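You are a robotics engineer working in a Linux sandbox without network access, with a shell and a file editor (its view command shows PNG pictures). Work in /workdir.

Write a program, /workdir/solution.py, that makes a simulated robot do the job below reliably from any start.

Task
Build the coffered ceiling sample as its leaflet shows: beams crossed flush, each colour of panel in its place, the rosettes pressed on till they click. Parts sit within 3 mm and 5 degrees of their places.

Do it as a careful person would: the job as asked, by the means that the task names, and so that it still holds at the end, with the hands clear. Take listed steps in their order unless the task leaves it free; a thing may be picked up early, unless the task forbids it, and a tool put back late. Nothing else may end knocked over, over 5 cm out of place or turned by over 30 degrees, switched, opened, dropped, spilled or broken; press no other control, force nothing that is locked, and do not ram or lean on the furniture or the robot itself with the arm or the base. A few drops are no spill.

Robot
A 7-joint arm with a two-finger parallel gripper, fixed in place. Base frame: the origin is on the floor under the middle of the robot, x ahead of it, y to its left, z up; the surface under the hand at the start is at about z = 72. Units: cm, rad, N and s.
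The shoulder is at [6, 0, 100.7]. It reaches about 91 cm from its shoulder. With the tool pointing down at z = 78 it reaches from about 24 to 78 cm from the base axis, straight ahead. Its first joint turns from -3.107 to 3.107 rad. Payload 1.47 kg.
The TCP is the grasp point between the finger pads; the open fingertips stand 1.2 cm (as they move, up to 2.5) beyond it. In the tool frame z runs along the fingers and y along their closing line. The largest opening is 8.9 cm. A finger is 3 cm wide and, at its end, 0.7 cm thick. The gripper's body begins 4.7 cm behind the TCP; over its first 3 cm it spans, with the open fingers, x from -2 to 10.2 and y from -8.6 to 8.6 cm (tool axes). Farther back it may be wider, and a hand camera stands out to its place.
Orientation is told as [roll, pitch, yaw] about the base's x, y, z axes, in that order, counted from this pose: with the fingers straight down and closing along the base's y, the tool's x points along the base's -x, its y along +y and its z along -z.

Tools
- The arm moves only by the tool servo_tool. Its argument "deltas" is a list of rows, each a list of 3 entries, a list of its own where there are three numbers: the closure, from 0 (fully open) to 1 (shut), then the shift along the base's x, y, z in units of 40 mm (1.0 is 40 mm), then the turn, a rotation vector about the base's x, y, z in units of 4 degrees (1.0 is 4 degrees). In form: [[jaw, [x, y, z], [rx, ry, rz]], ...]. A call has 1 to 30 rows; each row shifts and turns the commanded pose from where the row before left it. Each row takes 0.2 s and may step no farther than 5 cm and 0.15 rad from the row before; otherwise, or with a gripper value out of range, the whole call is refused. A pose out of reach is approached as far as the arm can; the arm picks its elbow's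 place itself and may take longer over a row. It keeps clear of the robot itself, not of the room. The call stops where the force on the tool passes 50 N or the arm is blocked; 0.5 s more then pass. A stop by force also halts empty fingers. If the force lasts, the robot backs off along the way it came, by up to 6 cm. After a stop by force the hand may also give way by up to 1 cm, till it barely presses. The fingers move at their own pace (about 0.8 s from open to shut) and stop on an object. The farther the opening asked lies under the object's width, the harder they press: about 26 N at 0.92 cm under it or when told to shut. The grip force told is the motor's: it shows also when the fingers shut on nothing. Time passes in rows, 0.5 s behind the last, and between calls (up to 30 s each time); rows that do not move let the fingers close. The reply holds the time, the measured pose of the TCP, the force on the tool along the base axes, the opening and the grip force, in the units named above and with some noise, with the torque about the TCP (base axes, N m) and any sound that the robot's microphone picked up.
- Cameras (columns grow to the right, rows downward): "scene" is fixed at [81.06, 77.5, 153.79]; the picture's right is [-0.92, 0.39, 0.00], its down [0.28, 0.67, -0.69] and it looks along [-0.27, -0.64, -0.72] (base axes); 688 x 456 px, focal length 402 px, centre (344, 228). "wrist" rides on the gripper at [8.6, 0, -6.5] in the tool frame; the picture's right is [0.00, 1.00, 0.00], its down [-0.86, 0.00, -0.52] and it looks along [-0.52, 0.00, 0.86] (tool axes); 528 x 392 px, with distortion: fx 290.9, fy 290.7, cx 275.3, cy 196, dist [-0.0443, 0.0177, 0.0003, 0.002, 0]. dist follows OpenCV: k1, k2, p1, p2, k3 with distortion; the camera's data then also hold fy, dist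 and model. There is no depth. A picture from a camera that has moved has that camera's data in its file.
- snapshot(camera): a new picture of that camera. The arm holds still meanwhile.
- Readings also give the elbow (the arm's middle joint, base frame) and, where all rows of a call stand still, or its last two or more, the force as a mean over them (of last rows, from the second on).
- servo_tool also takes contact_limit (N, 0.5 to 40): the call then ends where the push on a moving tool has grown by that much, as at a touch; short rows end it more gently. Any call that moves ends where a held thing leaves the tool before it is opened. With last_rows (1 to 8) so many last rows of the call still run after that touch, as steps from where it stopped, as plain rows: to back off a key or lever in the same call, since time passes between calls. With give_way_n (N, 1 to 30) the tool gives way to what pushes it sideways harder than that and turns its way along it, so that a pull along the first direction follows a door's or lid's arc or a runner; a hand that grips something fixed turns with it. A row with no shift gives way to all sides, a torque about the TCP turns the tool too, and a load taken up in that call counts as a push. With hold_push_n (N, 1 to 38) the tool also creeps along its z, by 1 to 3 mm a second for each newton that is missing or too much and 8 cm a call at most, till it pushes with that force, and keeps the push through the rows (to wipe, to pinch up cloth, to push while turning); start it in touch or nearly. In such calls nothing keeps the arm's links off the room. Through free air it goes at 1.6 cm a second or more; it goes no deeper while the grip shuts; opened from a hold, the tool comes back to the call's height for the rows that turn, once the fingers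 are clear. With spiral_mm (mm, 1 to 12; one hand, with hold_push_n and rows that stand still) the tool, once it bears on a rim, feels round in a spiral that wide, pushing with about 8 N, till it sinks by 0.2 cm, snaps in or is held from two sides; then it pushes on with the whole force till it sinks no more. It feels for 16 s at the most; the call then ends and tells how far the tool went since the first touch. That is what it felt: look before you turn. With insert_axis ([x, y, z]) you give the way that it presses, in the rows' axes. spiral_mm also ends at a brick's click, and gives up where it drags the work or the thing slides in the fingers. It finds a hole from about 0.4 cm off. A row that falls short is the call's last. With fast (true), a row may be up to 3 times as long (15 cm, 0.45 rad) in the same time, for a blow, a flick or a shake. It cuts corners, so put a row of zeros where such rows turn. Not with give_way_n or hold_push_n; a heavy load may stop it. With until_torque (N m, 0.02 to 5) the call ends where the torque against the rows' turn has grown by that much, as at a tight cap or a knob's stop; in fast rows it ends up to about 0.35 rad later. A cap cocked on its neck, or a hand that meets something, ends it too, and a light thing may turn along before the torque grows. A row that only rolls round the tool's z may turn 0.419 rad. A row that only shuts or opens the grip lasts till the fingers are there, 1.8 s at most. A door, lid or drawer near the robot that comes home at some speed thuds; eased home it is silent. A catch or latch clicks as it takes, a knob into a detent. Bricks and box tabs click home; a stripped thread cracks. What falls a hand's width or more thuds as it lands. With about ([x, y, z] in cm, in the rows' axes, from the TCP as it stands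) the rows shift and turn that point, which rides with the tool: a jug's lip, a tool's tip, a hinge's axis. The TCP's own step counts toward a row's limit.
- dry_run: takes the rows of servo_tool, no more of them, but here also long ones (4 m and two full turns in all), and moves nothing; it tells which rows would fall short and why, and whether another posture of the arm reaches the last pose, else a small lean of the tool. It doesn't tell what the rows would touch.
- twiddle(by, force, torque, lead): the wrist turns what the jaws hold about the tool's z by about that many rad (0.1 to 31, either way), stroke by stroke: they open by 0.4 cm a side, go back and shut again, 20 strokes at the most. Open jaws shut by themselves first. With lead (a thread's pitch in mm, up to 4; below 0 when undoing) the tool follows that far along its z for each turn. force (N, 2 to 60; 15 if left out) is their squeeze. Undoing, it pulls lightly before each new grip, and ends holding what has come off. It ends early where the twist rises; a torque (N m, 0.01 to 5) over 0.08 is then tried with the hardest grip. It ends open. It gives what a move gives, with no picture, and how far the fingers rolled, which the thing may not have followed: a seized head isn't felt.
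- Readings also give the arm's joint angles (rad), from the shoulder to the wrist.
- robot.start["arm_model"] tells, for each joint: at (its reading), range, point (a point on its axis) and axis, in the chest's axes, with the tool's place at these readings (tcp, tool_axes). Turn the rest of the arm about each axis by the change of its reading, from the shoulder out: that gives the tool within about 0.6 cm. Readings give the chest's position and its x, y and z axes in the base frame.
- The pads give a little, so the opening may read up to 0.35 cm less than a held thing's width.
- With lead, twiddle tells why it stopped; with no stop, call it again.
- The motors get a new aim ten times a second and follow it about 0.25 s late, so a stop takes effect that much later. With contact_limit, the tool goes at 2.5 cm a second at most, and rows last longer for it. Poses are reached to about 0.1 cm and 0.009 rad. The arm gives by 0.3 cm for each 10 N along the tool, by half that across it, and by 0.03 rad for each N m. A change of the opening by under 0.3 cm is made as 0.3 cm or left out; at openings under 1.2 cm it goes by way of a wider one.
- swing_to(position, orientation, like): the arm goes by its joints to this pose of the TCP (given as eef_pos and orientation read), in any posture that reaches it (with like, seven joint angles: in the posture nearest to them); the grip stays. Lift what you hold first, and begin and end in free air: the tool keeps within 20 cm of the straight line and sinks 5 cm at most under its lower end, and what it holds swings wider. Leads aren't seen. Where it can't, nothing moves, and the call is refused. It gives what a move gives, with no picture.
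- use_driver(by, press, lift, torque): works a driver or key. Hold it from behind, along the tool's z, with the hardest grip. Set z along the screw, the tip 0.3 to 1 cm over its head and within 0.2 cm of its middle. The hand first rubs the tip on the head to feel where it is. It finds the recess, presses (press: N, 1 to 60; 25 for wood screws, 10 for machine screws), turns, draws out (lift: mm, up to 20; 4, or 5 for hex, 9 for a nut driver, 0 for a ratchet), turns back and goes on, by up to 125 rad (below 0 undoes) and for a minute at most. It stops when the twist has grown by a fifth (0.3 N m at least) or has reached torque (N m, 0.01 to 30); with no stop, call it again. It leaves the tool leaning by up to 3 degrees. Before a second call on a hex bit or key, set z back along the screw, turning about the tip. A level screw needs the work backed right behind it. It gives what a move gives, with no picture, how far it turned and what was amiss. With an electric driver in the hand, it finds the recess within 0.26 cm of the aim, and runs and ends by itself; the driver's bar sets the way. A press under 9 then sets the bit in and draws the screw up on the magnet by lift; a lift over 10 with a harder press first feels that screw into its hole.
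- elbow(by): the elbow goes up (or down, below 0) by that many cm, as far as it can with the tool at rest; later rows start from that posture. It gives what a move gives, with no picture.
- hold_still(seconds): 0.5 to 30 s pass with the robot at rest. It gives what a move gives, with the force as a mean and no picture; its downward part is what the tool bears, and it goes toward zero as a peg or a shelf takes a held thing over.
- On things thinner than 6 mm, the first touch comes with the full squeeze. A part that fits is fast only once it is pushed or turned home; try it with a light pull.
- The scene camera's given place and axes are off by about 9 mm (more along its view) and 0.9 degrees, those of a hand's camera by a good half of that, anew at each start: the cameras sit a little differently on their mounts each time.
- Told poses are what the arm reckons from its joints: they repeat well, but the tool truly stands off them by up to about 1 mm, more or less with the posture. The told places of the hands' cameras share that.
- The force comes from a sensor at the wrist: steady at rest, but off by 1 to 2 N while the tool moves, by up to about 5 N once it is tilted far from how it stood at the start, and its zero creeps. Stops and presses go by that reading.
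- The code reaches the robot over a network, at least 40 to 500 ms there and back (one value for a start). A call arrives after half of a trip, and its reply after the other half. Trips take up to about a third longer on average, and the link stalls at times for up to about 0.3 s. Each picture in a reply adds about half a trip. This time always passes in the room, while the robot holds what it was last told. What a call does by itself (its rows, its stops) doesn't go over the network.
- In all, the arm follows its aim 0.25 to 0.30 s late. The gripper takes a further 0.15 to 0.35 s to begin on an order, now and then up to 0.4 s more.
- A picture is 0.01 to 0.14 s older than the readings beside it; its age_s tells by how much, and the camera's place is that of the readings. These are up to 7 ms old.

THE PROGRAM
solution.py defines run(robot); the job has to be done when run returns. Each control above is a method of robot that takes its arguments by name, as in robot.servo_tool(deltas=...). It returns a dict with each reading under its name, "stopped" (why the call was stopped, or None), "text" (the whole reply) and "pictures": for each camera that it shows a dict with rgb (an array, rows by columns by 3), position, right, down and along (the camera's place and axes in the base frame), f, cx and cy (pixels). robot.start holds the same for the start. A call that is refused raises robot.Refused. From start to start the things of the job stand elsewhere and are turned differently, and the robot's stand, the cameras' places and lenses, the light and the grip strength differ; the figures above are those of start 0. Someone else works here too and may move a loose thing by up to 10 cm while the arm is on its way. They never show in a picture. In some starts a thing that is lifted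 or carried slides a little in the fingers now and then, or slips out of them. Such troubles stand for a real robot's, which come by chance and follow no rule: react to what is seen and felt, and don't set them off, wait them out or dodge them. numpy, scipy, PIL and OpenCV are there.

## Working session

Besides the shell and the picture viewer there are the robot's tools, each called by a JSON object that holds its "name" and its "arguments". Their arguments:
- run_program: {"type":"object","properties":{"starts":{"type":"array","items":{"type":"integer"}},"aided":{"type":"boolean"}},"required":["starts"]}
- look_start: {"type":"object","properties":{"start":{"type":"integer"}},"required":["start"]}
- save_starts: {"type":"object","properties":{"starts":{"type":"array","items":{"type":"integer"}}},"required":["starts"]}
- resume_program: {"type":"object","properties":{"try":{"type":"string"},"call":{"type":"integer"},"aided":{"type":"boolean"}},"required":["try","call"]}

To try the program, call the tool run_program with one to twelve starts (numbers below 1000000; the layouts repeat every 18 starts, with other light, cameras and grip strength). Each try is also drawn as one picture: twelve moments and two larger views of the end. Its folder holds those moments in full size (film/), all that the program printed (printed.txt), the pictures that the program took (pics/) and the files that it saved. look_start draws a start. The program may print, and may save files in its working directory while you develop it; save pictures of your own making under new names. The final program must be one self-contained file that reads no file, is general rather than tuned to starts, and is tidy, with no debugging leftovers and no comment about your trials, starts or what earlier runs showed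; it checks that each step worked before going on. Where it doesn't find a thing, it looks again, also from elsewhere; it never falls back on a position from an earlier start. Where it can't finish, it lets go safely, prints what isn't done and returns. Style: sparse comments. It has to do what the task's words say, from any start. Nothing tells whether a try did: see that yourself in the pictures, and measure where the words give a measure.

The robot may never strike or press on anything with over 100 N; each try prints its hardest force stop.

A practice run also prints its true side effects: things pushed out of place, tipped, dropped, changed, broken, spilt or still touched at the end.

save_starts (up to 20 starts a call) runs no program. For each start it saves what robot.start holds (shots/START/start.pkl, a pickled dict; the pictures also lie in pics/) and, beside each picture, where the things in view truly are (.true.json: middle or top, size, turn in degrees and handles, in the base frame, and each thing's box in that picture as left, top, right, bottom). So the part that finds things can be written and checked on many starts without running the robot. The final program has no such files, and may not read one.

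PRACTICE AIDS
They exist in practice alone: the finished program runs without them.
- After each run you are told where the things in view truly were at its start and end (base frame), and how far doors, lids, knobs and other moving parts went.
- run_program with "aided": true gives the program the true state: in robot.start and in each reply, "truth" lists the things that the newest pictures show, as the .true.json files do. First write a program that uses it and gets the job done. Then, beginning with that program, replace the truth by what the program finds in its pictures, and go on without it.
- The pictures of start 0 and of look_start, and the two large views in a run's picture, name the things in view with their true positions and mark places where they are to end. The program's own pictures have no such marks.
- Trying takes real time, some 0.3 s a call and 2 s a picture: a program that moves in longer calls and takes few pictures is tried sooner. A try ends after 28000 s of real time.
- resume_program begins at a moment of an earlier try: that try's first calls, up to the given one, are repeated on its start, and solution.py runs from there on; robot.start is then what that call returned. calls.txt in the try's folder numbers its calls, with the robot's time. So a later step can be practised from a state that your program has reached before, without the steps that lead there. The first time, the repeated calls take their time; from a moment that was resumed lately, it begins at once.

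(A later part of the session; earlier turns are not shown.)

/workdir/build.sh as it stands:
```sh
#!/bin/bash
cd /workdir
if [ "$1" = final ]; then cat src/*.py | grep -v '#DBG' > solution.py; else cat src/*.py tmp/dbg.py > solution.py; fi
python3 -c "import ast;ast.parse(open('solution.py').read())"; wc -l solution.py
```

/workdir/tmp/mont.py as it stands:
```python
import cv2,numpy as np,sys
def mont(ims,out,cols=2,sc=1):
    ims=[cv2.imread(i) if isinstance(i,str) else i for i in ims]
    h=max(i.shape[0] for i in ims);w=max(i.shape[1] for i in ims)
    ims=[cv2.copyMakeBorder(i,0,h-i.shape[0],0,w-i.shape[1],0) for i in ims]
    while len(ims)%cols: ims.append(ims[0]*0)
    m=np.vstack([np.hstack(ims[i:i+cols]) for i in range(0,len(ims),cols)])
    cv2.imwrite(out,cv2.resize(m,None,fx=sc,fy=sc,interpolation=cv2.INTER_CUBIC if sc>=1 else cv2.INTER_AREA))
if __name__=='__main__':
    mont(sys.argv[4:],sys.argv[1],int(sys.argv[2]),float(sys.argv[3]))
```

```bash
cd /workdir && cat src/b_view.py
```

```text
# ---------------------------------------------------------------- pictures

TABLE_TINT = np.array([0.118, 0.2])
SURE = 0.42
FREE = np.array([3, 3, 3, 0.5, 0.5, 0.5])
FLAT = np.array([3, 3, 0.03, 1e-5, 1e-5, 0.5])


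def tint_of(rgb):
    """Redness and yellowness, which shading hardly changes."""
    log = np.log(cv2.GaussianBlur(np.float32(rgb), (0, 0), 0.9) + 2)
    return np.stack([log[..., 0] - log[..., 1], log[..., 1] - log[..., 2]], -1)


class View:
    """A wrist picture: where it was taken from, and how well each pixel fits each colour."""

    def __init__(self, picture, mount, cast, hand):
        self.told = from_axes(*(picture[k] for k in ("right", "down", "along", "position")))
        self.pose = self.told @ mount
        self.hand = hand
        self.focal = np.array([picture["f"], picture.get("fy", picture["f"])])
        self.centre = np.array([picture["cx"], picture["cy"]]) - 0.5
        self.dist = np.array(picture.get("dist", np.zeros(5)), float)
        self.rgb = np.asarray(picture["rgb"])
        self.size = np.array(self.rgb.shape[1::-1])
        self.image = 16 * np.sqrt(cv2.GaussianBlur(np.float32(self.rgb), (0, 0), 0.6) + 40)
        self.cast = cast
        self._masks = {}

    @property
    def eye(self):
        return self.pose[:3, 3]

    def mask(self, colour):
        if not self._masks:
            red, yellow = np.moveaxis(tint_of(self.rgb) - np.float32(self.cast), -1, 0)
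            ruddy = red - 0.4 * yellow
            glare = (cv2.GaussianBlur(np.float32(self.rgb), (0, 0), 0.9).min(-1) - 235) / 30
            margins = {"brown": np.minimum((ruddy - 0.115) / 0.1, (red - 0.1) / 0.1),
                       "gold": np.minimum((yellow - 0.42) / 0.2, (0.125 - ruddy) / 0.1),
                       "white": np.maximum((0.115 - np.hypot(red, yellow)) / 0.15, glare),
                       "blue": (-0.2 - red - yellow) / 0.4}
            self._masks = {k: np.clip(m + 0.5, 0, 1) for k, m in margins.items()}
        return self._masks[colour]

    def project(self, points, camera=None):
        camera = self.pose if camera is None else camera
        local = (points - camera[:3, 3]) @ camera[:3, :3]
        x, y = (np.clip(local[..., k] / np.maximum(local[..., 2], 1e-3), -2, 2) for k in (0, 1))
        k1, k2, p1, p2, k3 = self.dist
        r = x * x + y * y
        scale = 1 + r * (k1 + r * (k2 + r * k3)) + 2 * (p1 * y + p2 * x)
        return np.stack([x * scale + p2 * r, y * scale + p1 * r], -1) * self.focal + self.centre

    def rays(self, pixels):
        flat = cv2.undistortPoints(((pixels - self.centre) / self.focal)[:, None], np.eye(3), self.dist)[:, 0]
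        return np.c_[flat, np.ones(len(flat))] @ self.pose[:3, :3].T

    def within(self, pixels, margin=4):
        return ((pixels > margin) & (pixels < self.size - 1 - margin)).all(-1)

    def sees(self, points, things):
        rays = points - self.eye
        return (self.within(self.project(points)) & (first_hit([self.hand], self.eye, rays, 0.12)[0] > 1)
                & (first_hit(things, self.eye, rays, -0.02)[0] > 1))


def pixel_values(image, pixels):
    u, v = np.moveaxis(np.rint(pixels).astype(int), -1, 0)
    return image[np.clip(v, 0, image.shape[0] - 1), np.clip(u, 0, image.shape[1] - 1)]


class Outline:
    """The edge points of a thing that a view should show."""

    def __init__(self, view, thing, others):
        self.view, self.colour = view, thing.colour
        point, along, n1, n2 = np.moveaxis(thing.shape.edges, 1, 0)
        to_eye = unit(apply(inv(thing.pose), view.eye) - point)
        front1, front2 = dot(n1, to_eye) > 0, dot(n2, to_eye) > 0
        keep = np.flatnonzero((front1 != front2) | (front1 & thing.shape.sharp))
        keep = keep[view.sees(apply(thing.pose, point[keep]), [thing] + others)]
        out = unit(np.cross(along, to_eye))[keep]
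        self.out = out * np.where(dot(out, (n1 + n2)[keep]) < 0, -1, 1)[:, None]
        self.point, self.along = point[keep], along[keep]
        beside = apply(thing.pose, self.point + 0.08 * self.out) - view.eye
        behind = first_hit([thing] + others, view.eye, beside)[1]
        self.rim = (front1 != front2)[keep] & ~np.isin(behind, (thing.colour, "print"))

    def match(self, where, reach, by_colour):
        """Points, their picture normals, the edge pixel found for each, and how clear that is."""
        view = self.view
        use = self.rim if by_colour else np.ones(len(self.point), bool)
        point = self.point[use]
        if not len(point):
            return point, np.zeros((0, 2)), np.zeros((0, 2)), np.zeros(0)
        pixel = view.project(apply(where, point))
        along, out = (view.project(apply(where, point + 0.01 * d[use])) - pixel for d in (self.along, self.out))
        normal = unit(along[:, ::-1] * (1, -1))
        normal *= np.where(dot(normal, out) < 0, -1, 1)[:, None]
        steps = np.arange(-reach - 1, reach + 1.01, 0.5)
        grid = np.float32(pixel[:, None] + normal[:, None] * steps[:, None])
        image = view.mask(self.colour) if by_colour else view.image
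        profile = cv2.remap(image, grid[..., 0], grid[..., 1], cv2.INTER_CUBIC, borderMode=cv2.BORDER_REPLICATE)
        change = profile[:, :-2] - profile[:, 2:]
        slope = (change - 0.06) / 0.15 if by_colour else (norm(change, axis=2) - 1.5) / 5
        left, mid, right = slope[:, :-2], slope[:, 1:-1], slope[:, 2:]
        peaks = mid * ((mid >= left) & (mid >= right))
        best = np.arange(len(point)), (peaks * np.exp(-0.7 * (steps[2:-2] / reach) ** 2)).argmax(1)
        curve = np.minimum(left[best] - 2 * mid[best] + right[best], -1e-6)
        offset = steps[2:-2][best[1]] + np.clip(0.25 * (left[best] - right[best]) / curve, -0.5, 0.5)
        return point, normal, pixel + normal * offset[:, None], np.clip(peaks[best], 0, 1)


def refine(thing, views, others, slack, axes=np.eye(3), reach=6, prior=None):
    """Fits the thing to the pictures; slack is how far it may shift and turn in the given axes."""
    where = thing.pose
    prior = where if prior is None else prior
    stiff = np.kron(np.eye(2), axes.T) / slack[:, None]
    stages = [(True, (reach, reach)), (True, (reach / 2, 3))] if reach > 3 else []
    for by_colour, reaches in stages + [(False, (min(reach, 2.5), 2, 1.5, 1.5))]:
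        outlines = [Outline(view, thing.at(where), others) for view in views]
        for span in reaches:
            matches = [(o.view, *o.match(where, span, by_colour)) for o in outlines]
            for scale in (span / 2, span / 4):
                rows, misses = [stiff], [-stiff @ np.concatenate(between(prior, where))]
                for view, point, normal, found, clear in matches:
                    P = apply(where, point)
                    pixel = view.project(P)
                    miss = dot(found - pixel, normal)
                    rate = dot(view.project(P + 0.01 * np.eye(3)[:, None]) - pixel, normal).T / 0.01
                    weight = np.sqrt(clear / (1 + (miss / scale) ** 2) * 25 / max(len(P), 100)) / 0.3
                    rows.append(np.c_[rate, np.cross(P - where[:3, 3], rate)] * weight[:, None])
                    misses.append(miss * weight)
                step = np.linalg.lstsq(np.vstack(rows), np.concatenate(misses), rcond=None)[0]
                where = moved(where, step[:3], step[3:])
    return thing.at(where)


def colour_share(thing, view, others):
    """How much of the thing the view should show, and how much of that has the thing's colour."""
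    points = apply(thing.pose, thing.shape.core[:200])
    seen = view.sees(points, others)
    if not seen.any():
        return 0.0, 0.0
    return seen.mean(), (pixel_values(view.mask(thing.colour), view.project(points[seen])) > 0.4).mean()


def agreement(thing, views, others):
    """From 0 to 1: how well the pictures bear out the thing's edges and colour."""
    marks, lengthwise, shares = [], [], []
    for view in views:
        outline = Outline(view, thing, others)
        point, _, found, clear = outline.match(thing.pose, 3, False)
        points = apply(thing.pose, point)
        allowed = 0.7 + thing.shape.roughness * view.focal[0] / norm(points - view.eye, axis=1)
        marks.append(np.sqrt(clear) * np.exp(-0.5 * (norm(found - view.project(points), axis=1) / allowed) ** 2))
        lengthwise.append(np.abs(outline.along[:, 0]) > 0.99)
        shares.append(colour_share(thing, view, others))
    marks, lengthwise = np.concatenate(marks), np.concatenate(lengthwise)
    groups = [marks[lengthwise], marks[~lengthwise]] if thing.shape is BEAM else [marks]
    seen, right = np.transpose(shares)
    return np.mean([g.sum() / (len(g) + 2) for g in groups]) * (seen @ right) / max(seen.sum(), 1e-6)


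def best_fit(thing, views, others, slack, axes=np.eye(3), reaches=(2.5, 6, 12), starts=(), span=1.0):
    """The fit that the pictures bear out best, of several begun at and around the thing's pose, and its agreement."""
    def rate(fit):
        return agreement(fit, views, others)

    fits = [refine(thing, views, others, slack, axes, reach) for reach in reaches]
    fits += [refine(thing.at(T), views, others, slack, axes, max(reaches), thing.pose) for T in starts]
    best = max(fits, key=rate)
    if thing.shape is BEAM and span:
        along = max((best.at(best.pose @ pose(x * X)) for x in np.arange(-span, span, 0.1)), key=rate)
        best = max(best, refine(along, views, others, slack, axes, 2.5), key=rate)
    return best, rate(best)


def gone(thing, views, others):
    """Whether the pictures show the thing's spot without its colour."""
    seen, right = np.transpose([colour_share(thing, view, others) for view in views])
    return seen.max() > 0.5 and seen @ right < 0.6 * seen.sum()


class Evidence:
    """Where the pictures show a colour that the known things don't account for."""

    def __init__(self, views, colour, known):
        self.maps = []
        for view in views:
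            shown = view.mask(colour)[::2, ::2]
            v, u = np.indices(shown.shape)
            rays = view.rays(2.0 * np.c_[u.ravel(), v.ravel()])
            depth = np.where(first_hit([view.hand], view.eye, rays, 0.25)[0] < np.inf, 0, np.inf)
            self.maps.append((view, rays, np.where(depth.reshape(shown.shape), 2.5 * shown - 1.5, 0), depth.reshape(shown.shape)))
        self.colour = colour
        for thing in known:
            self.explain(thing)

    def explain(self, thing):
        for view, rays, score, depth in self.maps:
            np.minimum(depth, first_hit([thing], view.eye, rays)[0].reshape(depth.shape), out=depth)
            if thing.colour in (self.colour, "print"):
                same = first_hit([thing], view.eye, rays, 0.25)[0].reshape(depth.shape) < np.inf
                score[same] = np.minimum(score[same], 0.1)

    def score(self, points):
        total = count = 0
        for view, _, score, depth in self.maps:
            pixel = view.project(points)
            seen = view.within(pixel, 0) & ((points - view.eye) @ view.pose[:3, 2] < pixel_values(depth, pixel / 2))
            total = total + seen * pixel_values(score, pixel / 2)
            count = count + seen
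        return total / (count + 0.5)

    def seeds(self, low, high, rng):
        """Points between two heights that show the colour from all sides, the best first."""
        points = []
        for view, rays, score, _ in self.maps:
            solid = np.flatnonzero(cv2.erode(np.uint8(score > 0.4), np.ones((2, 2))).ravel() & (rays[:, 2] < -0.2))
            picked = rays[rng.choice(solid, min(6000, 8 * len(solid)))]
            points.append(view.eye + picked * ((rng.uniform(low, high, len(picked)) - view.eye[2]) / picked[:, 2])[:, None])
        points = np.vstack(points)
        score = self.score(points)
        return points[np.argsort(-score)[:(score > 0.45).sum()]]

    def search(self, shape, poses, flat, rng, keep=8):
        """Improves the best of these poses by random steps; flat ones stay level."""
        core = shape.core[:70]
        size = norm(shape.high - shape.low) / 2

        def rate(T):
            return self.score(core @ np.swapaxes(T[..., :3, :3], -1, -2) + T[..., None, :3, 3]).mean(-1)

        poses = poses[np.argsort(-rate(poses))[:keep]]
        for spread in np.geomspace(0.25 + size / 10, 0.1, 6 if flat else 10):
            steps = rng.normal(size=(len(poses), 30, 6)) * spread * ((1, 1, 0, 0, 0, 1) if flat else 1)
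            steps[:, 0] = 0
            trial = np.repeat(poses[:, None], 30, 1)
            turns = Rotation.from_rotvec(steps[..., 3:].reshape(-1, 3) / size).as_matrix()
            trial[..., :3, :3] = turns.reshape(-1, 30, 3, 3) @ trial[..., :3, :3]
            trial[..., :3, 3] += steps[..., :3]
            rates = rate(trial)
            poses = trial[np.arange(len(poses)), rates.argmax(1)]
        order = np.argsort(-rates.max(1))
        return poses[order], rates.max(1)[order]


def find_fixture(shape, views, known, base, rng):
    """Finds a large white thing that stands level, faces away from the robot and has its origin at this height."""
    evidence = Evidence(views, "white", known)
    seeds = evidence.seeds(base, base + shape.high[2], rng)
    seeds = seeds[norm(seeds[:, :2], axis=1) < 85]
    best = (None, 0.0)
    for _ in range(5):
        if best[1] > 0.55 or not len(seeds):
            break
        poses = []
        for seed, point in zip(rng.choice(seeds, 6000), rng.choice(shape.core, 6000)):
            T = pose(turn=Z * rng.uniform(-50, 50) * DEG)
            poses.append(moved(T, [*(seed - apply(T, point))[:2], base]))
        poses, _ = evidence.search(shape, np.array(poses), True, rng, keep=30)
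        fits = [refine(Thing(shape, "white", T), views, known, FLAT * (1, 1, 6, 1, 1, 1), reach=20) for T in poses[:12]]
        best = max([best] + [(fit, agreement(fit, views, known)) for fit in fits], key=lambda pair: pair[1])
        seeds = seeds[fits[0].distance(seeds) > 8]
    return best[0] if best[1] > SURE else None


def calibrate(frame, views):
    """Finds how the camera sits on its mount, and the frame's pose, from views of the frame."""
    def unpack(x):
        return pose(x[:3], x[3:6]), moved(frame.pose, x[6:9], x[9] * Z)

    def misses(x):
        mount, where = unpack(x)
        return np.concatenate([dot(view.project(apply(where, point), view.told @ mount) - found, normal) * clear
                               for view, point, normal, found, clear in matches] + [x[:3], 60 * x[3:6]])

    x = np.zeros(10)
    for reach in (24, 16, 8, 4, 2.5, 2, 2):
        mount, where = unpack(x)
        matches = []
        for view in views:
            view.pose = view.told @ mount
            outline = Outline(view, frame.at(where), [])
            match = outline.match(where, reach, reach > 3)
            matches.append((view, *(m if reach > 3 else m[outline.rim] for m in match)))
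        x = least_squares(misses, x, loss="soft_l1", f_scale=reach / 8).x
    mount, where = unpack(x)
    for view in views:
        view.pose = view.told @ mount
    return mount, frame.at(where)


def lowest(thing):
    return apply(thing.pose, thing.shape.corners)[:, 2].min()


def laid_flat(part, height):
    """The part turned onto the face that is nearest to level, lying at this height."""
    k = np.abs(part.pose[2, :3]).argmax()
    up = part.pose[:3, k] * np.sign(part.pose[2, k])
    T = pose(part.middle, unit(np.cross(up, Z)) * angle(up, Z)) @ pose(-part.middle) @ part.pose
    return part.at(moved(T, (height - lowest(part.at(T))) * Z))


def supported(part, others, table):
    """Whether the part rests on something without being sunk into it."""
    skin = apply(part.pose, part.shape.skin)
    return abs(min([lowest(part) - table] + [thing.distance(skin).min() for thing in others])) < 0.4


def variants(shape, T, flat):
    """Poses that fill nearly the same space as T."""
    if shape is BEAM:
        return [T @ pose(turn=X * a * DEG) for a in range(0, 360, 180 if flat else 45)]
    if shape is ROSETTE and not flat:
        tips = [(0, 0), (0, 180)] + box(range(0, 360, 45), (40, 90, 140), (0,))
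        return [pose(apply(T, shape.middle), tip[0] * DEG * Z) @ pose(turn=tip[1] * DEG * X) @ pose(-shape.middle)
                for tip in tips]
    return [T]


def fit_at_seed(shape, colour, seed, evidence, views, known, table, flat, rng):
    count = 300 if flat else 2500
    if flat:
        turns = Rotation.from_rotvec(np.outer(rng.uniform(-np.pi, np.pi, count), Z))
    else:
        turns = Rotation.from_quat(rng.normal(size=(count, 4)))
    poses = np.tile(np.eye(4), (count, 1, 1))
    poses[:, :3, :3] = turns.as_matrix()
    poses[:, :3, 3] = seed - turns.apply(rng.choice(shape.core, count))
    if flat:
        poses[:, 2, 3] = table - shape.low[2]
    poses, rates = evidence.search(shape, poses, flat, rng, keep=8 if flat else 16)
    rough = Thing(shape, colour, poses[0])
    if rates[0] < 0.1:
        return rough, 0.0
    views = sorted(views, key=lambda v: -colour_share(rough, v, known)[0] / norm(v.eye - seed))[:4]
    starts = poses[:2 if flat else {BEAM: 2, PANEL: 12, ROSETTE: 1}[shape]]
    slack = FLAT if flat else FREE
    fits = [refine(rough.at(V), views, known, slack) for T in starts for V in variants(shape, T, flat)]
    fits = [f for f in fits if supported(f, known, table) and evidence.score(apply(f.pose, shape.core[:200])).mean() > 0.12]
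    if not fits:
        return rough, 0.0
    return best_fit(max(fits, key=lambda f: agreement(f, views, known)), views, known, slack, reaches=(2.5,))


def find_parts(shape, colour, wanted, views, known, table, only_flat, rng):
    """Finds parts of one kind that aren't known yet, lying flat on the table or anyhow."""
    evidence = Evidence(views, colour, known)
    seeds = evidence.seeds(table + 0.2, table + ((2.8 if shape is BEAM else 1.0) if only_flat else 9), rng)
    seeds = seeds[norm(seeds[:, :2], axis=1) < 100]
    found = []
    for _ in range(wanted + 6):
        if len(found) == wanted or not len(seeds):
            break
        part, score = fit_at_seed(shape, colour, seeds[0], evidence, views, known + found, table, True, rng)
        if not only_flat:
            askew, askew_score = fit_at_seed(shape, colour, seeds[0], evidence, views, known + found, table, False, rng)
            DEBUG("   seed", colour, seeds[0], len(seeds), round(score, 2), round(askew_score, 2), askew.middle, askew.pose[2, :3])  #DBG
            if askew_score > score + 0.05:
                part, score = askew, askew_score
        seeds = seeds[norm(seeds - seeds[0], axis=1) > 1.5]
        if score > SURE:
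            found.append(part)
            evidence.explain(part)
            seeds = seeds[evidence.score(seeds) > 0.45]
        seeds = seeds[part.distance(seeds) > (0.5 if score > SURE else 1.5)]
    return found
```

```bash
cd /workdir && cat src/d_plan.py; cat tmp/dbg.py; cat tmp/log.sh; cat tmp/off.py; ./build.sh
```

```text
# ---------------------------------------------------------------- the work and how to handle it

Place = namedtuple("Place", "name shape colour pose entry")
Grasp = namedtuple("Grasp", "tool width opening joints")

KINDS = [(BEAM, "brown", 4), (PANEL, "gold", 1), (PANEL, "blue", 4), (PANEL, "white", 4), (ROSETTE, "gold", 4)]
SYMMETRY = {BEAM: 2, PANEL: 4, ROSETTE: 24}
LEAN = {BEAM: 12 * DEG, PANEL: 12 * DEG, ROSETTE: 7 * DEG}
STAGES = {BEAM: (90,), PANEL: (20, 40, 55), ROSETTE: (15, 30, 90)}
LEAFLET_SKIN = cKDTree(LEAFLET.skin)
HOVER = 6.0


class Load:
    """A part in the fingers: held is its pose in the tool's axes."""

    def __init__(self, part, held, width):
        self.part, self.held, self.width = part, held, width

    def __iter__(self):
        return iter((self.part, self.held, self.width))


def places_in(frame):
    """The leaflet's steps; entry is how high above its place a part begins to need a true fit."""
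    cells = [(2 * PIN * i, 2 * PIN * j) for j in (1, 0, -1) for i in (1, 0, -1)]
    steps = [("lower beam", BEAM, "brown", pose((x, 0, 1.5), np.pi / 2 * Z), PIN_TOP) for x in (PIN, -PIN)]
    steps += [("upper beam", BEAM, "brown", pose((0, y, 1.5), np.pi * X), RIM) for y in (-PIN, PIN)]
    for rank, colour in enumerate(("gold", "blue", "white")):
        steps += [(colour + " panel", PANEL, colour, pose((*cell, 0)), RIM)
                  for cell in cells if np.count_nonzero(cell) == rank]
    steps += [("rosette", ROSETTE, "gold", pose((x, y, RIM)), PIN_TOP - RIM) for y, x in CROSSINGS]
    return [Place(f"{name} ({T[0, 3]:+.0f}, {T[1, 3]:+.0f})", shape, colour, frame @ T, entry)
            for name, shape, colour, T, entry in steps]


def alike(shape, T):
    return [T @ pose(turn=Z * 2 * np.pi * k / SYMMETRY[shape]) for k in range(SYMMETRY[shape])]


def nearest_alike(shape, T, near):
    if shape is ROSETTE:
        return T @ pose(turn=Z * np.arctan2(T[:3, 1] @ near[:3, 0], T[:3, 0] @ near[:3, 0]))
    return min(alike(shape, T), key=lambda V: norm(between(V, near)[1]))


def fills(part, place, within=0.25):
    if part.shape is not place.shape or part.colour != place.colour:
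        return False
    shift, turn = between(nearest_alike(part.shape, place.pose, part.pose), part.pose)
    return norm(shift) < within and norm(turn) < (1.5 if part.shape is BEAM else 4) * DEG


def rides_on(part, below):
    return part.shape is ROSETTE and below.shape is PANEL and np.abs(apply(inv(below.pose), part.middle)).max() < 3.5


def handles(part, bearing):
    """Where the fingers may close: cost, point, closing axis, width, and how far the tips may pass the point."""
    if part.shape is BEAM:
        spots = (0, 1.5, -1.5, 7.5, -7.5, 10, -10)
        return [(0.4 * abs(x), x * X, axis, width, np.arange(deep, deep - 1.9, -0.3))
                for x in spots for axis, width, deep in ((Y, 2.0, 1.1), (Z, 3.0, 1.3))]
    up = part.pose[2, :3]
    across = np.cross(Z, up if abs(up[2]) < 0.995 else facing(bearing)[:3, 0] @ part.pose[:3, :3])
    axes = [apply(pose(turn=a * DEG * Z), unit(across)) for a in range(0, 180, 15)]
    if part.shape is ROSETTE:
        return [(0, 0.5 * Z, axis, 2.4, np.arange(0.32 if up[2] > 0.9 else 0.82, -0.1, -0.1)) for axis in axes]
    rims = [(3 + abs(k) / 4, 0.3 * Z + k * np.cross(Z, axis), axis, 7.0, np.arange(1.2, 0.2, -0.3))
            for axis in (X, Y) for k in (0, 2, -2)]
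    return [(0, 2 * Z, axis, 1.6, np.arange(0.8, 0, -0.15)) for axis in axes] + rims


class Scene:
    """What is known to stand on the table, and the moves that fit between it."""

    def __init__(self, arm, table):
        self.arm, self.table = arm, table
        self.frame = self.leaflet = self.area = None
        self.fixtures, self.parts, self.places = [], [], []

    def things(self, but=None):
        return [thing for thing in self.fixtures + self.parts if thing is not but]

    def holder(self, place):
        return next((part for part in self.parts if fills(part, place)), None)

    def loose(self):
        return [part for part in self.parts if not any(fills(part, place) for place in self.places)]

    def missing(self):
        lacks = [(shape, colour, count - sum(p.shape is shape and p.colour == colour for p in self.parts))
                 for shape, colour, count in KINDS]
        return [lack for lack in lacks if lack[2] > 0]

    def over_frame(self, part):
        return (np.abs(apply(inv(self.frame.pose) @ part.pose, part.shape.core)[:, :2]).max(1) < 14.8).any()

    def clear(self, shape, T, margin, things, above=None):
        """Whether the shape keeps this margin from the things, and as much (or above) from the table."""
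        corners = apply(T, shape.corners)
        if corners[:, 2].min() < self.table + (margin if above is None else above):
            return False
        points = None
        for thing in things:
            local = (corners - thing.pose[:3, 3]) @ thing.pose[:3, :3]
            if np.maximum(local.min(0) - thing.shape.high, thing.shape.low - local.max(0)).max() < margin:
                points = apply(T, shape.skin) if points is None else points
                if thing.distance(points, margin).min() < margin:
                    return False
        return True

    def hand_fits(self, tool, width, things, margin=0.12):
        fingers, body, _ = hand_shapes(width)
        return self.clear(fingers, tool, margin, things) and self.clear(body, tool, margin + 0.6, things)

    def arm_fits(self, joints, margin=2.0):
        if joints is None:
            return False
        centres = self.arm.centres(joints)
        gaps = centres[:, 2] - self.table - 5
        if self.leaflet is not None:
            gaps = np.minimum(gaps, LEAFLET_SKIN.query(apply(inv(self.leaflet.pose), centres))[0])
        return (gaps - self.arm.radii).min() > margin

    def reach(self, tool):
        """A posture for this tool pose that keeps the arm off the leaflet, or None."""
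        for swivel in (0, 0.6, -0.6):
            joints = self.arm.posture(tool, swivel)
            if joints is None or self.arm_fits(joints, 3.0):
                return joints
        return None

    def track(self, poses, joints):
        """The posture after following these poses, or None if the arm can't."""
        for T in poses:
            joints = self.arm.solve(T, joints, slack=0.08)
            if not self.arm_fits(joints):
                return None
        return joints

    def comes_free(self, tool, opening, things):
        return all(self.hand_fits(tool @ pose(-back * Z), opening, things) for back in (0, 1, 2, 4, HOVER))

    def grasps(self, part, failed=()):
        """The ways to take the part, the easiest first."""
        bearing = self.arm.bearing(part.middle)
        outward, things, options = facing(bearing)[:3, 0], self.things(), []
        for cost, point, axis, width, depths in handles(part, bearing):
            sides = (0,) if part.shape is BEAM else (0, 0.5, -0.5, 1, -1)
            seats = sorted((1.5 * (depths[0] - d) + 0.4 * abs(s), s, d) for s in sides for d in depths)
            for y in np.outer((1, -1), part.pose[:3, :3] @ axis):
                if abs(y[2]) < 0.72:
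                    x = unit(np.cross(Z, y))
                    upright = from_axes(x, y, np.cross(x, y), apply(part.pose, point))
                    for tilt in range(-50, 71, 5):
                        total = cost + 0.7 * angle(x, outward) ** 2 + abs(tilt - 1) / 10 + 3 * abs(y[2])
                        options.append((total, len(options), upright @ pose(turn=tilt * DEG * Y), width, seats))
        heapq.heapify(options)
        while options:
            total, number, T, width, ((cost, side, depth), *seats) = heapq.heappop(options)
            tool = T @ pose((side, 0, depth - fingertip(width)))
            if any(norm(shift) < 1.5 and norm(turn) < 0.3 for shift, turn in (between(F, tool) for F in failed)):
                continue
            opening = next((width + gap for gap in (1.2, 0.7) if self.comes_free(tool, width + gap, things)), None)
            if opening is None:
                if seats:
                    heapq.heappush(options, (total - cost + seats[0][0], number, T, width, seats))
                continue
            joints = self.reach(tool)
            if joints is not None:
                joints = self.track([tool @ pose(-HOVER * Z)], joints)
            if joints is not None:
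                yield Grasp(tool, width, opening, joints)

    def seat_for(self, load, place, lean):
        """The tool pose that puts the load in its place; None if the hand doesn't fit."""
        part, held, width = load
        tools = [T @ inv(held) for T in alike(part.shape, place.pose)]
        if angle(tools[0][:3, 2], -Z) > lean:
            return None
        now = part.pose @ inv(held)
        ahead = facing(self.arm.bearing(place.pose[:3, 3]))
        for tool in sorted(tools, key=lambda T: norm(between(ahead, T)[1]) + 0.3 * norm(between(now, T)[1])):
            if self.comes_free(tool, width + 0.8, self.things(part)) and self.reach(tool) is not None:
                return tool
        return None

    def spots(self, part):
        """Free points of the table in easy reach, those near the part first."""
        grid = np.array(box(np.arange(-90, 90, 2.0), np.arange(-90, 90, 2.0), (self.table + 0.3,)))
        grid = grid[(grid[:, :2] @ self.area[:, :2].T + self.area[:, 2]).max(1) < 0]
        away = norm(grid[:, :2] - self.arm.shoulder[:2], axis=1)
        room = np.min([thing.distance(grid) for thing in self.things(part)], axis=0)
        cost = norm(grid - part.middle, axis=1) - 3 * np.minimum(room, 8) + 0.5 * np.abs(away - 57)
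        cost[(away < 38) | (away > 66) | (room < (4.5 if part.shape is PANEL else 3))] = np.inf
        while np.isfinite(cost).any():
            spot = grid[cost.argmin()]
            cost[norm(grid - spot, axis=1) < 3.5] = np.inf
            yield spot

    def rests_for(self, load, up):
        """Tool poses that set the load on a free spot with its own axis up upright."""
        part, held, width = load
        up = held[:3, :3] @ up
        if up[2] > -0.3 or abs(up[1]) > 0.72:
            return
        x = unit(np.cross(up, Y))
        turned, things = inv(from_axes(x, np.cross(up, x), up, (0, 0, 0))), self.things(part)
        for spot in itertools.islice(self.spots(part), 40):
            for yaw in sorted(range(-105, 106, 15), key=abs):
                tool = pose(turn=(self.arm.bearing(spot) + yaw * DEG) * Z) @ turned
                low, tips = lowest(part.at(tool @ held)), lowest(Thing(hand_shapes(width)[0], "hand", tool))
                tool[:3, 3] = *(spot - apply(tool @ held, part.shape.middle))[:2], self.table - min(low, tips)
                if tips < low - 0.6 or not self.hand_fits(tool, width + 0.8, [], -0.01):
                    return
                outline = apply(tool @ held, part.shape.corners)[:, :2]
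                if ((outline @ self.area[:, :2].T + self.area[:, 2]).max() < 1
                        and self.clear(part.shape, tool @ held, 1.5, things, -1)
                        and self.comes_free(moved(tool, 0.15 * Z), width + 0.8, things) and self.reach(tool) is not None):
                    yield tool

    def plan(self, part, place, failed=(), direct=True, staged=True):
        """A grasp, and which of the part's axes is to stand upright on the table (None: it goes to its place)."""
        grasps, goal_up = [], place.pose[2, :3]
        for grasp in itertools.islice(self.grasps(part, failed), 150):
            grasps.append((grasp, Load(part, inv(grasp.tool) @ part.pose, grasp.width)))
            if direct and self.seat_for(grasps[-1][1], place, LEAN[part.shape]) is not None:
                return grasp, None
            if len(grasps) > 10 and angle(part.pose[2, :3], goal_up) < 0.5:
                break
        for off in (0,) + (STAGES[part.shape] if staged else ()):
            for (grasp, load), sign in itertools.product(grasps, (1, -1) if off else (1,)):
                up = apply(pose(turn=sign * off * DEG * (Y if part.shape is BEAM else load.held[1, :3])), goal_up)
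                if self.rest_for(load, up, place) is not None:
                    return grasp, up
        return None, None

    def rest_for(self, load, up, place):
        """The first rest from which the part can be taken on towards its place."""
        part, start = load.part, load.part.pose
        for tool in itertools.islice(self.rests_for(load, up), 30):
            if abs(up @ place.pose[2, :3]) > 0.3:
                return tool
            part.pose = tool @ load.held
            onward = self.plan(part, place, staged=False)[0]
            part.pose = start
            if onward is not None:
                return tool
        return None

    def route(self, start, end, load):
        """Poses from above start to above end that carry the load clear over all that lies between."""
        part, held, width = load
        shift, turn = between(start @ held, end @ held)
        count = int(max(norm(shift) / 2.5, norm(turn) / 0.1)) + 2
        line = [moved(start @ held, t * shift, t * turn) @ inv(held) for t in np.linspace(0, 1, count)]
        things, heights = self.things(part), []
        for T in line:
            free = (R for R in (moved(T, lift * Z) for lift in np.arange(-8, 30, 0.5))
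                    if self.clear(part.shape, R @ held, 1.5, things) and self.hand_fits(R, width, things, 1.0))
            heights.append(next(free, moved(T, 30 * Z))[2, 3])
        heights[0], heights[-1] = max(heights[0], start[2, 3]), max(heights[-1], end[2, 3])
        apart = np.abs(np.subtract.outer(range(count), range(count)))
        heights = (np.array(heights) - 1.2 * np.maximum(apart - 1, 0)).max(1)
        return [moved(T, (height - T[2, 3]) * Z) for T, height in zip(line, heights)]


import pickle, time
np.set_printoptions(precision=3, suppress=True, linewidth=200)
import builtins
def DEBUG(*a):
    with open('log.txt', 'a') as f: builtins.print(*a, file=f)
def print(*a):
    DEBUG(*a)
    if not str(a[0]).startswith(' '): builtins.print(*a)
_KNOWN = ('time_s','eef_pos','orientation','wrist_force','ft_torque','gripper_width','grip_force','joint angles','elbow','chest position','chest axes',"joints allow a turn about the tool's z of",'mean force','stops so far')
def EXTRA(r):
    extra = [l for l in r['text'].split('\n') if l.split(':')[0] not in _KNOWN and 'changed by as much' not in l]
    if extra: print('      !', r['time_s'], r['eef_pos'], r['gripper_width'], extra)
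_SAVED = []
def SAVE(tag, job, views, part=None):
    names = {BEAM:'BEAM',PANEL:'PANEL',ROSETTE:'ROSETTE',FRAME:'FRAME',BOARD:'BOARD',LEAFLET:'LEAFLET'}
    things = job.scene.things()
    _SAVED.append(dict(tag=tag, time=job.hand.reading['time_s'], mount=job.mount, cast=job.cast, table=job.scene.table, area=job.scene.area,
        views=[(v.told, v.hand.pose, 2*(v.hand.shape.high[1]-4.3), v.rgb[::40, ::40].copy()) for v in views], joints=job.hand.joints,
        things=[(names[t.shape], t.colour, t.pose.copy()) for t in things], part=things.index(part) if part in things else None))
    pickle.dump(_SAVED, open('saved.pkl', 'wb'))
#!/bin/bash
# condensed log of a run: only the unusual lines
for d in /workdir/runs/$1; do echo "== $(basename $d)"; f=$d/log.txt; [ -f $f ] || f=$d/printed.txt; python3 - $f <<'P'
import sys,re
L=open(sys.argv[1]).read().split('\n'); head=None; last=None
def nums(s): return [float(x) for x in re.findall(r'-?\d+\.\d*(?:e-?\d+)?|-?\d+',s)]
for l in L:
    t=l.strip(); show=True
    if ' from ' in l and not l.startswith(' '):
        name=l.split(' from')[0]; head=l; show=False
        if trouble if 'trouble' in dir() else False: print(re.sub(r' +',' ',head)[:150]); head=None
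        trouble=False
    elif t.startswith('frame'): l=l.split('[')[1][:24]+' leaflet '+l.split(']')[-2]
    elif t.startswith('seen'): n=nums(t); show=n[0]<.5 or max(map(abs,n[1:4]))>.3
    elif t.startswith(('grip','press')): show=False
    elif t.startswith('held'): show='SLID' in t or nums(t)[0]<.5; l=t.split(']')[0]+']'+t.split('|')[1]
    elif t.startswith('down 0 '): show=nums(t)[3]>.25
    elif t.startswith('down ['): show=nums(t)[2]>.55
    elif t.startswith('rests'): show=nums(t)[0]<.55
    elif t.startswith('seated'): n=nums(t.split(')')[1]); show=n[0]<.5 or sum(x*x for x in n[1:4])>.2**2
    elif 'heard: snap' in t: show=False
    elif t.startswith('seed'): n=nums(t); show=max(n[4:6])>.2
    elif not l.startswith(' '): trouble=True
    if show and t:
        if head: print(re.sub(r' +',' ',head.split(' from')[0]+' t='+head.split()[-1])); head=None
        print('  ',re.sub(r' +',' ',l.strip()).replace('; the commanded pose is now the measured one','')[:170])
P
done
import sys,json,glob,time,pickle,os
for f in sorted(glob.glob('/workdir/src/[a-m]_*.py')): exec(compile(open(f).read(),f,'exec'))
from mont import mont
np.set_printoptions(precision=3,suppress=True,linewidth=170)
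NCAM=from_axes((0,1,0),(-.8562,0,-.5167),(-.5167,0,.8562),(8.615,0,-6.468))
def pic(f):
    p=json.load(open(f.replace('.png','.json'))); p['rgb']=cv2.imread(f)[...,::-1]; return p
def mk(p,mount,cast,w=8.9):
    v=View(p,mount,cast,None); v.hand=Thing(hand_shapes(w)[2],'hand',v.told@inv(NCAM)); return v
def overlay(v,things,sc=2,crop=None):
    im=cv2.resize(v.rgb[...,::-1].copy(),None,fx=sc,fy=sc,interpolation=cv2.INTER_CUBIC)
    for t in things:
        o=Outline(v,t,[k for k in things if k is not t])
        for u,r in zip(v.project(apply(t.pose,o.point)),o.rim):
            x,y=((u+.5)*sc-1).round().astype(int); im[y:y+2,x:x+2]=(0,255,0) if r else (255,0,255)
    if crop is not None:
        c=np.clip(v.project(things[0].middle),crop,v.size-crop); x,y=((c-crop)*sc).astype(int); im=im[y:y+int(2*crop*sc),x:x+int(2*crop*sc)]
    return im
DEBUG=lambda *a: None
SAVE=lambda *a: None
_P={}
def load(run):
    d=glob.glob(f'/workdir/runs/{run}')[0]
    return [dict(r,dir=d) for r in pickle.load(open(d+'/saved.pkl','rb'))]
def restore(r):
    d=r['dir']
    if d not in _P: _P[d]=[(f,np.array(json.load(open(f))['position'])) for f in sorted(glob.glob(d+'/pics/*wrist.json'))]
    vs=[]
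    for told,hp,w,thumb in r['views']:
        c=[pic(f.replace('.json','.png')) for f,p in _P[d] if norm(p-told[:3,3])<.05]
        p=min(c,key=lambda p:np.abs(p['rgb'][::40,::40].astype(int)-thumb).sum())
        vs.append(View(p,r['mount'],r['cast'],Thing(hand_shapes(w)[2],'hand',hp)))
    th=[Thing(globals()[k],c,T) for k,c,T in r['things']]
    part=None if r['part'] is None else th[r['part']]
    return vs,part,[t for t in th if t is not part]
def scene_of(r,th):
    sc=Scene(Arm(pickle.load(open('/workdir/shots/2/start.pkl','rb'))),r['table']); sc.fixtures=[t for t in th if t.shape in(FRAME,BOARD,LEAFLET)]; sc.frame=sc.fixtures[0]; sc.leaflet=sc.fixtures[2]
    sc.parts=[t for t in th if t not in sc.fixtures]; sc.places=places_in(sc.frame.pose); sc.area=r['area']; return sc
1448 solution.py
```

{"name": "run_program", "arguments": {"starts": [3,5,6,7,8,9]}}

```text
start 3: the program ran to its end; ended at 956 s after 548 calls; force stops 0; side effects: none; picture: runs/011_start3/film.png
truly, at the start (base frame, cm): ceiling beam middle [58.3, 24.2, 73.5], turned 176.0 degrees; ceiling beam middle [61.9, 31.3, 73.5], turned -178.0 degrees; ceiling beam middle [60.4, 36.5, 73.5], turned -177.0 degrees; ceiling beam middle [65.4, 41.9, 73.5], turned 179.0 degrees; coffer panel middle [74.3, -15.9, 73.8], turned 86.0 degrees; coffer panel middle [67.8, -26.1, 73.8], turned 78.0 degrees; coffer panel middle [66.9, -38.4, 73.8], turned 86.0 degrees; coffer panel middle [61.9, -16.3, 73.8], turned 85.0 degrees; coffer panel middle [57.9, -25.3, 73.8], turned 91.0 degrees; coffer panel middle [58.0, -38.7, 73.8], turned 90.0 degrees; coffer panel middle [44.6, -17.0, 73.8], turned 91.0 degrees; coffer panel middle [45.1, -26.6, 73.8], turned 91.0 degrees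; coffer panel middle [39.3, -38.3, 73.8], turned 111.0 degrees; rosette middle [74.7, 47.7, 72.8], turned 84.0 degrees; rosette middle [68.4, 47.2, 72.8], turned 96.0 degrees; rosette middle [55.2, 51.0, 72.8], turned 83.0 degrees
truly, at the end (base frame, cm): ceiling beam middle [62.6, 5.0, 75.5], turned -90.0 degrees; ceiling beam middle [53.4, 5.1, 75.5], turned -90.0 degrees; ceiling beam middle [58.0, 0.4, 75.5], turned 180.0 degrees; ceiling beam middle [58.0, 9.6, 75.5], turned 180.0 degrees; coffer panel middle [57.9, 5.0, 75.8], turned 90.0 degrees; coffer panel middle [67.2, -4.1, 75.8], turned 90.0 degrees; coffer panel middle [58.0, -4.2, 75.8], turned 90.0 degrees; coffer panel middle [67.2, 14.2, 75.8], turned 90.0 degrees; coffer panel middle [58.0, 14.3, 75.8], turned 90.0 degrees; coffer panel middle [48.8, 5.1, 75.8], turned 90.0 degrees; coffer panel middle [48.9, 14.3, 75.8], turned 90.0 degrees; coffer panel middle [67.1, 5.0, 75.8], turned 90.0 degrees; coffer panel middle [48.7, -4.2, 75.8], turned -180.0 degrees; rosette middle [53.4, 9.6, 77.8], turned 66.0 degrees; rosette middle [53.4, 0.4, 77.8], turned 63.0 degrees; rosette middle [62.6, 9.6, 77.8], turned 41.0 degrees
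upper beam (+0, -5): the parts don't lie as they did
The ceiling sample is built.

start 5: the program ran to its end; ended at 1275 s after 756 calls; force stops 0; side effects: none; picture: runs/011_start5/film.png
truly, at the start (base frame, cm): ceiling beam middle [61.2, 24.6, 73.5], turned -179.0 degrees; ceiling beam middle [59.9, 29.7, 73.5], turned -179.0 degrees; ceiling beam middle [66.6, 35.3, 73.5], turned 173.0 degrees; ceiling beam middle [56.3, 41.8, 73.5], turned -178.0 degrees; coffer panel middle [73.4, -16.8, 73.8], turned 77.0 degrees; coffer panel middle [70.9, -27.5, 73.8], turned 98.0 degrees; coffer panel middle [73.3, -40.4, 73.8], turned 122.0 degrees; coffer panel middle [60.8, -16.6, 73.8], turned 80.0 degrees; coffer panel middle [59.7, -26.3, 73.8], turned 97.0 degrees; coffer panel middle [57.4, -37.4, 73.8], turned 77.0 degrees; coffer panel middle [43.4, -17.1, 73.8], turned 76.0 degrees; coffer panel middle [44.2, -27.0, 73.8], turned 93.0 degrees; coffer panel middle [39.3, -36.8, 73.8], turned 113.0 degrees; rosette middle [72.5, 50.9, 72.8], turned 98.0 degrees; rosette middle [53.3, 51.7, 72.8], turned 69.0 degrees; rosette middle [50.4, 34.4, 72.8], turned 53.0 degrees
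truly, at the end (base frame, cm): 
rosette (+5, +5): the arm can't carry the part there
rosette (+5, +5): the hand can't get at the part
rosette (+5, +5): the arm can't carry the part there
rosette (+5, +5): the hand can't get at the part
rosette (+5, +5): the arm can't carry the part there
rosette (+5, +5): the hand can't get at the part
rosette (+5, +5): the arm can't carry the part there
rosette (+5, +5): the hand can't get at the part
rosette (+5, +5): the arm can't carry the part there
rosette (+5, +5): the hand can't get at the part
rosette (+5, +5): the arm can't carry the part there
rosette (+5, +5): the hand can't get at the part
Giving up: the rosette (+5, +5) won't go in
Not done: rosette (+5, +5)

start 6: the program ran to its end; ended at 945 s after 642 calls; force stops 0; side effects: none; picture: runs/011_start6/film.png
truly, at the start (base frame, cm): ceiling beam middle [60.1, 25.1, 73.5], turned -180.0 degrees; ceiling beam middle [60.1, 30.6, 73.5], turned -175.0 degrees; ceiling beam middle [64.3, 36.4, 73.5], turned -176.0 degrees; ceiling beam middle [57.6, 42.7, 73.5], turned 178.0 degrees; coffer panel middle [72.5, -18.0, 73.8], turned 88.0 degrees; coffer panel middle [67.0, -26.9, 73.8], turned 87.0 degrees; coffer panel middle [75.6, -38.7, 73.8], turned 61.0 degrees; coffer panel middle [57.2, -17.3, 73.8], turned 82.0 degrees; coffer panel middle [57.4, -27.6, 73.8], turned 87.0 degrees; coffer panel middle [59.2, -41.3, 73.8], turned 104.0 degrees; coffer panel middle [46.7, -15.7, 73.8], turned 83.0 degrees; coffer panel middle [41.5, -27.3, 73.8], turned 101.0 degrees; coffer panel middle [43.7, -38.3, 73.8], turned 114.0 degrees; rosette middle [76.3, 45.8, 72.8], turned 94.0 degrees; rosette middle [53.7, 52.0, 72.8], turned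 101.0 degrees; rosette middle [68.4, 49.4, 72.8], turned 100.0 degrees
truly, at the end (base frame, cm): 
The ceiling sample is built.

start 7: the program ran to its end; ended at 1125 s after 755 calls; force stops 0; side effects: none; picture: runs/011_start7/film.png
truly, at the start (base frame, cm): 
truly, at the end (base frame, cm): ceiling beam middle [62.6, 5.0, 75.5], turned -90.0 degrees; ceiling beam middle [53.4, 5.0, 75.5], turned -90.0 degrees; ceiling beam middle [58.0, 0.4, 75.5], turned -180.0 degrees; ceiling beam middle [58.0, 9.6, 75.5], turned -180.0 degrees; coffer panel middle [58.1, 5.1, 75.8], turned 90.0 degrees; coffer panel middle [67.1, -4.1, 75.8], turned 90.0 degrees; coffer panel middle [48.8, 5.0, 75.8], turned -180.0 degrees; coffer panel middle [67.1, 14.2, 75.8], turned 90.0 degrees; coffer panel middle [58.0, 14.2, 75.8], turned 90.0 degrees; coffer panel middle [58.0, -4.3, 75.8], turned 90.0 degrees; coffer panel middle [48.8, 14.3, 75.8], turned 90.0 degrees; coffer panel middle [67.2, 5.1, 75.8], turned 180.0 degrees; coffer panel middle [48.8, -4.2, 75.8], turned -180.0 degrees; rosette middle [62.6, 9.6, 77.8], turned 70.0 degrees; rosette middle [62.6, 0.4, 77.8], turned 71.0 degrees; rosette middle [53.4, 0.4, 77.8], turned 59.0 degrees
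blue panel (-9, +0): the fingers didn't get hold of the part
The ceiling sample is built.

start 8: the program ran to its end; ended at 947 s after 588 calls; force stops 0; side effects: none; picture: runs/011_start8/film.png
truly, at the start (base frame, cm): 
truly, at the end (base frame, cm): ceiling beam middle [62.6, 5.1, 75.5], turned -90.0 degrees; ceiling beam middle [53.4, 5.0, 75.5], turned -90.0 degrees; ceiling beam middle [58.0, 0.5, 75.5], turned 180.0 degrees; ceiling beam middle [58.0, 9.7, 75.5], turned -180.0 degrees; coffer panel middle [58.0, 5.2, 75.8], turned 90.0 degrees; coffer panel middle [67.2, -4.0, 75.8], turned 90.0 degrees; coffer panel middle [58.0, -4.1, 75.8], turned 90.0 degrees; coffer panel middle [67.2, 14.3, 75.8], turned 90.0 degrees; coffer panel middle [58.1, 14.3, 75.8], turned 90.0 degrees; coffer panel middle [48.7, 5.1, 75.8], turned -180.0 degrees; coffer panel middle [48.7, 14.3, 75.8], turned 90.0 degrees; coffer panel middle [67.1, 5.1, 75.8], turned 90.0 degrees; coffer panel middle [48.8, -4.1, 75.8], turned -180.0 degrees; rosette middle [62.6, 9.6, 77.8], turned 1.0 degrees; rosette middle [53.4, 9.6, 77.8], turned 44.0 degrees; rosette middle [53.4, 0.4, 77.8], turned 16.0 degrees
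The ceiling sample is built.

start 9: the program ran to its end; ended at 1131 s after 756 calls; force stops 0; side effects: none; picture: runs/011_start9/film.png
truly, at the start (base frame, cm): ceiling beam middle [56.6, 25.2, 73.5], turned 177.0 degrees; ceiling beam middle [56.8, 31.5, 73.5], turned 180.0 degrees; ceiling beam middle [66.0, 35.3, 73.5], turned -180.0 degrees; ceiling beam middle [55.8, 40.7, 73.5], turned 178.0 degrees; coffer panel middle [68.1, -17.1, 73.8], turned 80.0 degrees; coffer panel middle [69.3, -26.7, 73.8], turned 96.0 degrees; coffer panel middle [69.9, -40.4, 73.8], turned 96.0 degrees; coffer panel middle [57.5, -16.6, 73.8], turned 95.0 degrees; coffer panel middle [57.3, -26.8, 73.8], turned 96.0 degrees; coffer panel middle [58.8, -39.1, 73.8], turned 62.0 degrees; coffer panel middle [47.6, -16.6, 73.8], turned 100.0 degrees; coffer panel middle [42.6, -27.0, 73.8], turned 95.0 degrees; coffer panel middle [45.3, -39.4, 73.8], turned 95.0 degrees; rosette middle [68.2, 47.6, 72.8], turned 108.0 degrees; rosette middle [60.6, 47.8, 72.8], turned 87.0 degrees; rosette middle [52.1, 51.7, 72.8], turned 102.0 degrees
truly, at the end (base frame, cm): ceiling beam middle [62.6, 5.0, 75.5], turned -90.0 degrees; ceiling beam middle [53.4, 5.1, 75.5], turned -90.0 degrees; ceiling beam middle [58.0, 0.4, 75.5], turned 180.0 degrees; ceiling beam middle [58.0, 9.6, 75.5], turned 180.0 degrees; coffer panel middle [58.0, 5.0, 75.8], turned 90.0 degrees; coffer panel middle [67.3, -4.2, 75.8], turned 90.0 degrees; coffer panel middle [58.0, -4.2, 75.8], turned 90.0 degrees; coffer panel middle [67.3, 14.2, 75.8], turned 90.0 degrees; coffer panel middle [58.0, 14.2, 75.8], turned 90.0 degrees; coffer panel middle [48.8, 5.0, 75.8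], turned 90.0 degrees; coffer panel middle [48.8, 14.3, 75.8], turned 90.0 degrees; coffer panel middle [67.3, 5.1, 75.8], turned 90.0 degrees; coffer panel middle [48.8, -4.2, 75.8], turned 91.0 degrees; rosette middle [62.6, 0.4, 77.8], turned 61.0 degrees; rosette middle [53.4, 0.4, 77.8], turned 39.0 degrees; rosette middle [62.6, 9.6, 77.8], turned 68.0 degrees
lower beam (-5, +0): the fingers didn't get hold of the part
lower beam (-5, +0): the fingers didn't get hold of the part
rosette (+5, -5): the arm can't carry the part there
The ceiling sample is built.
```

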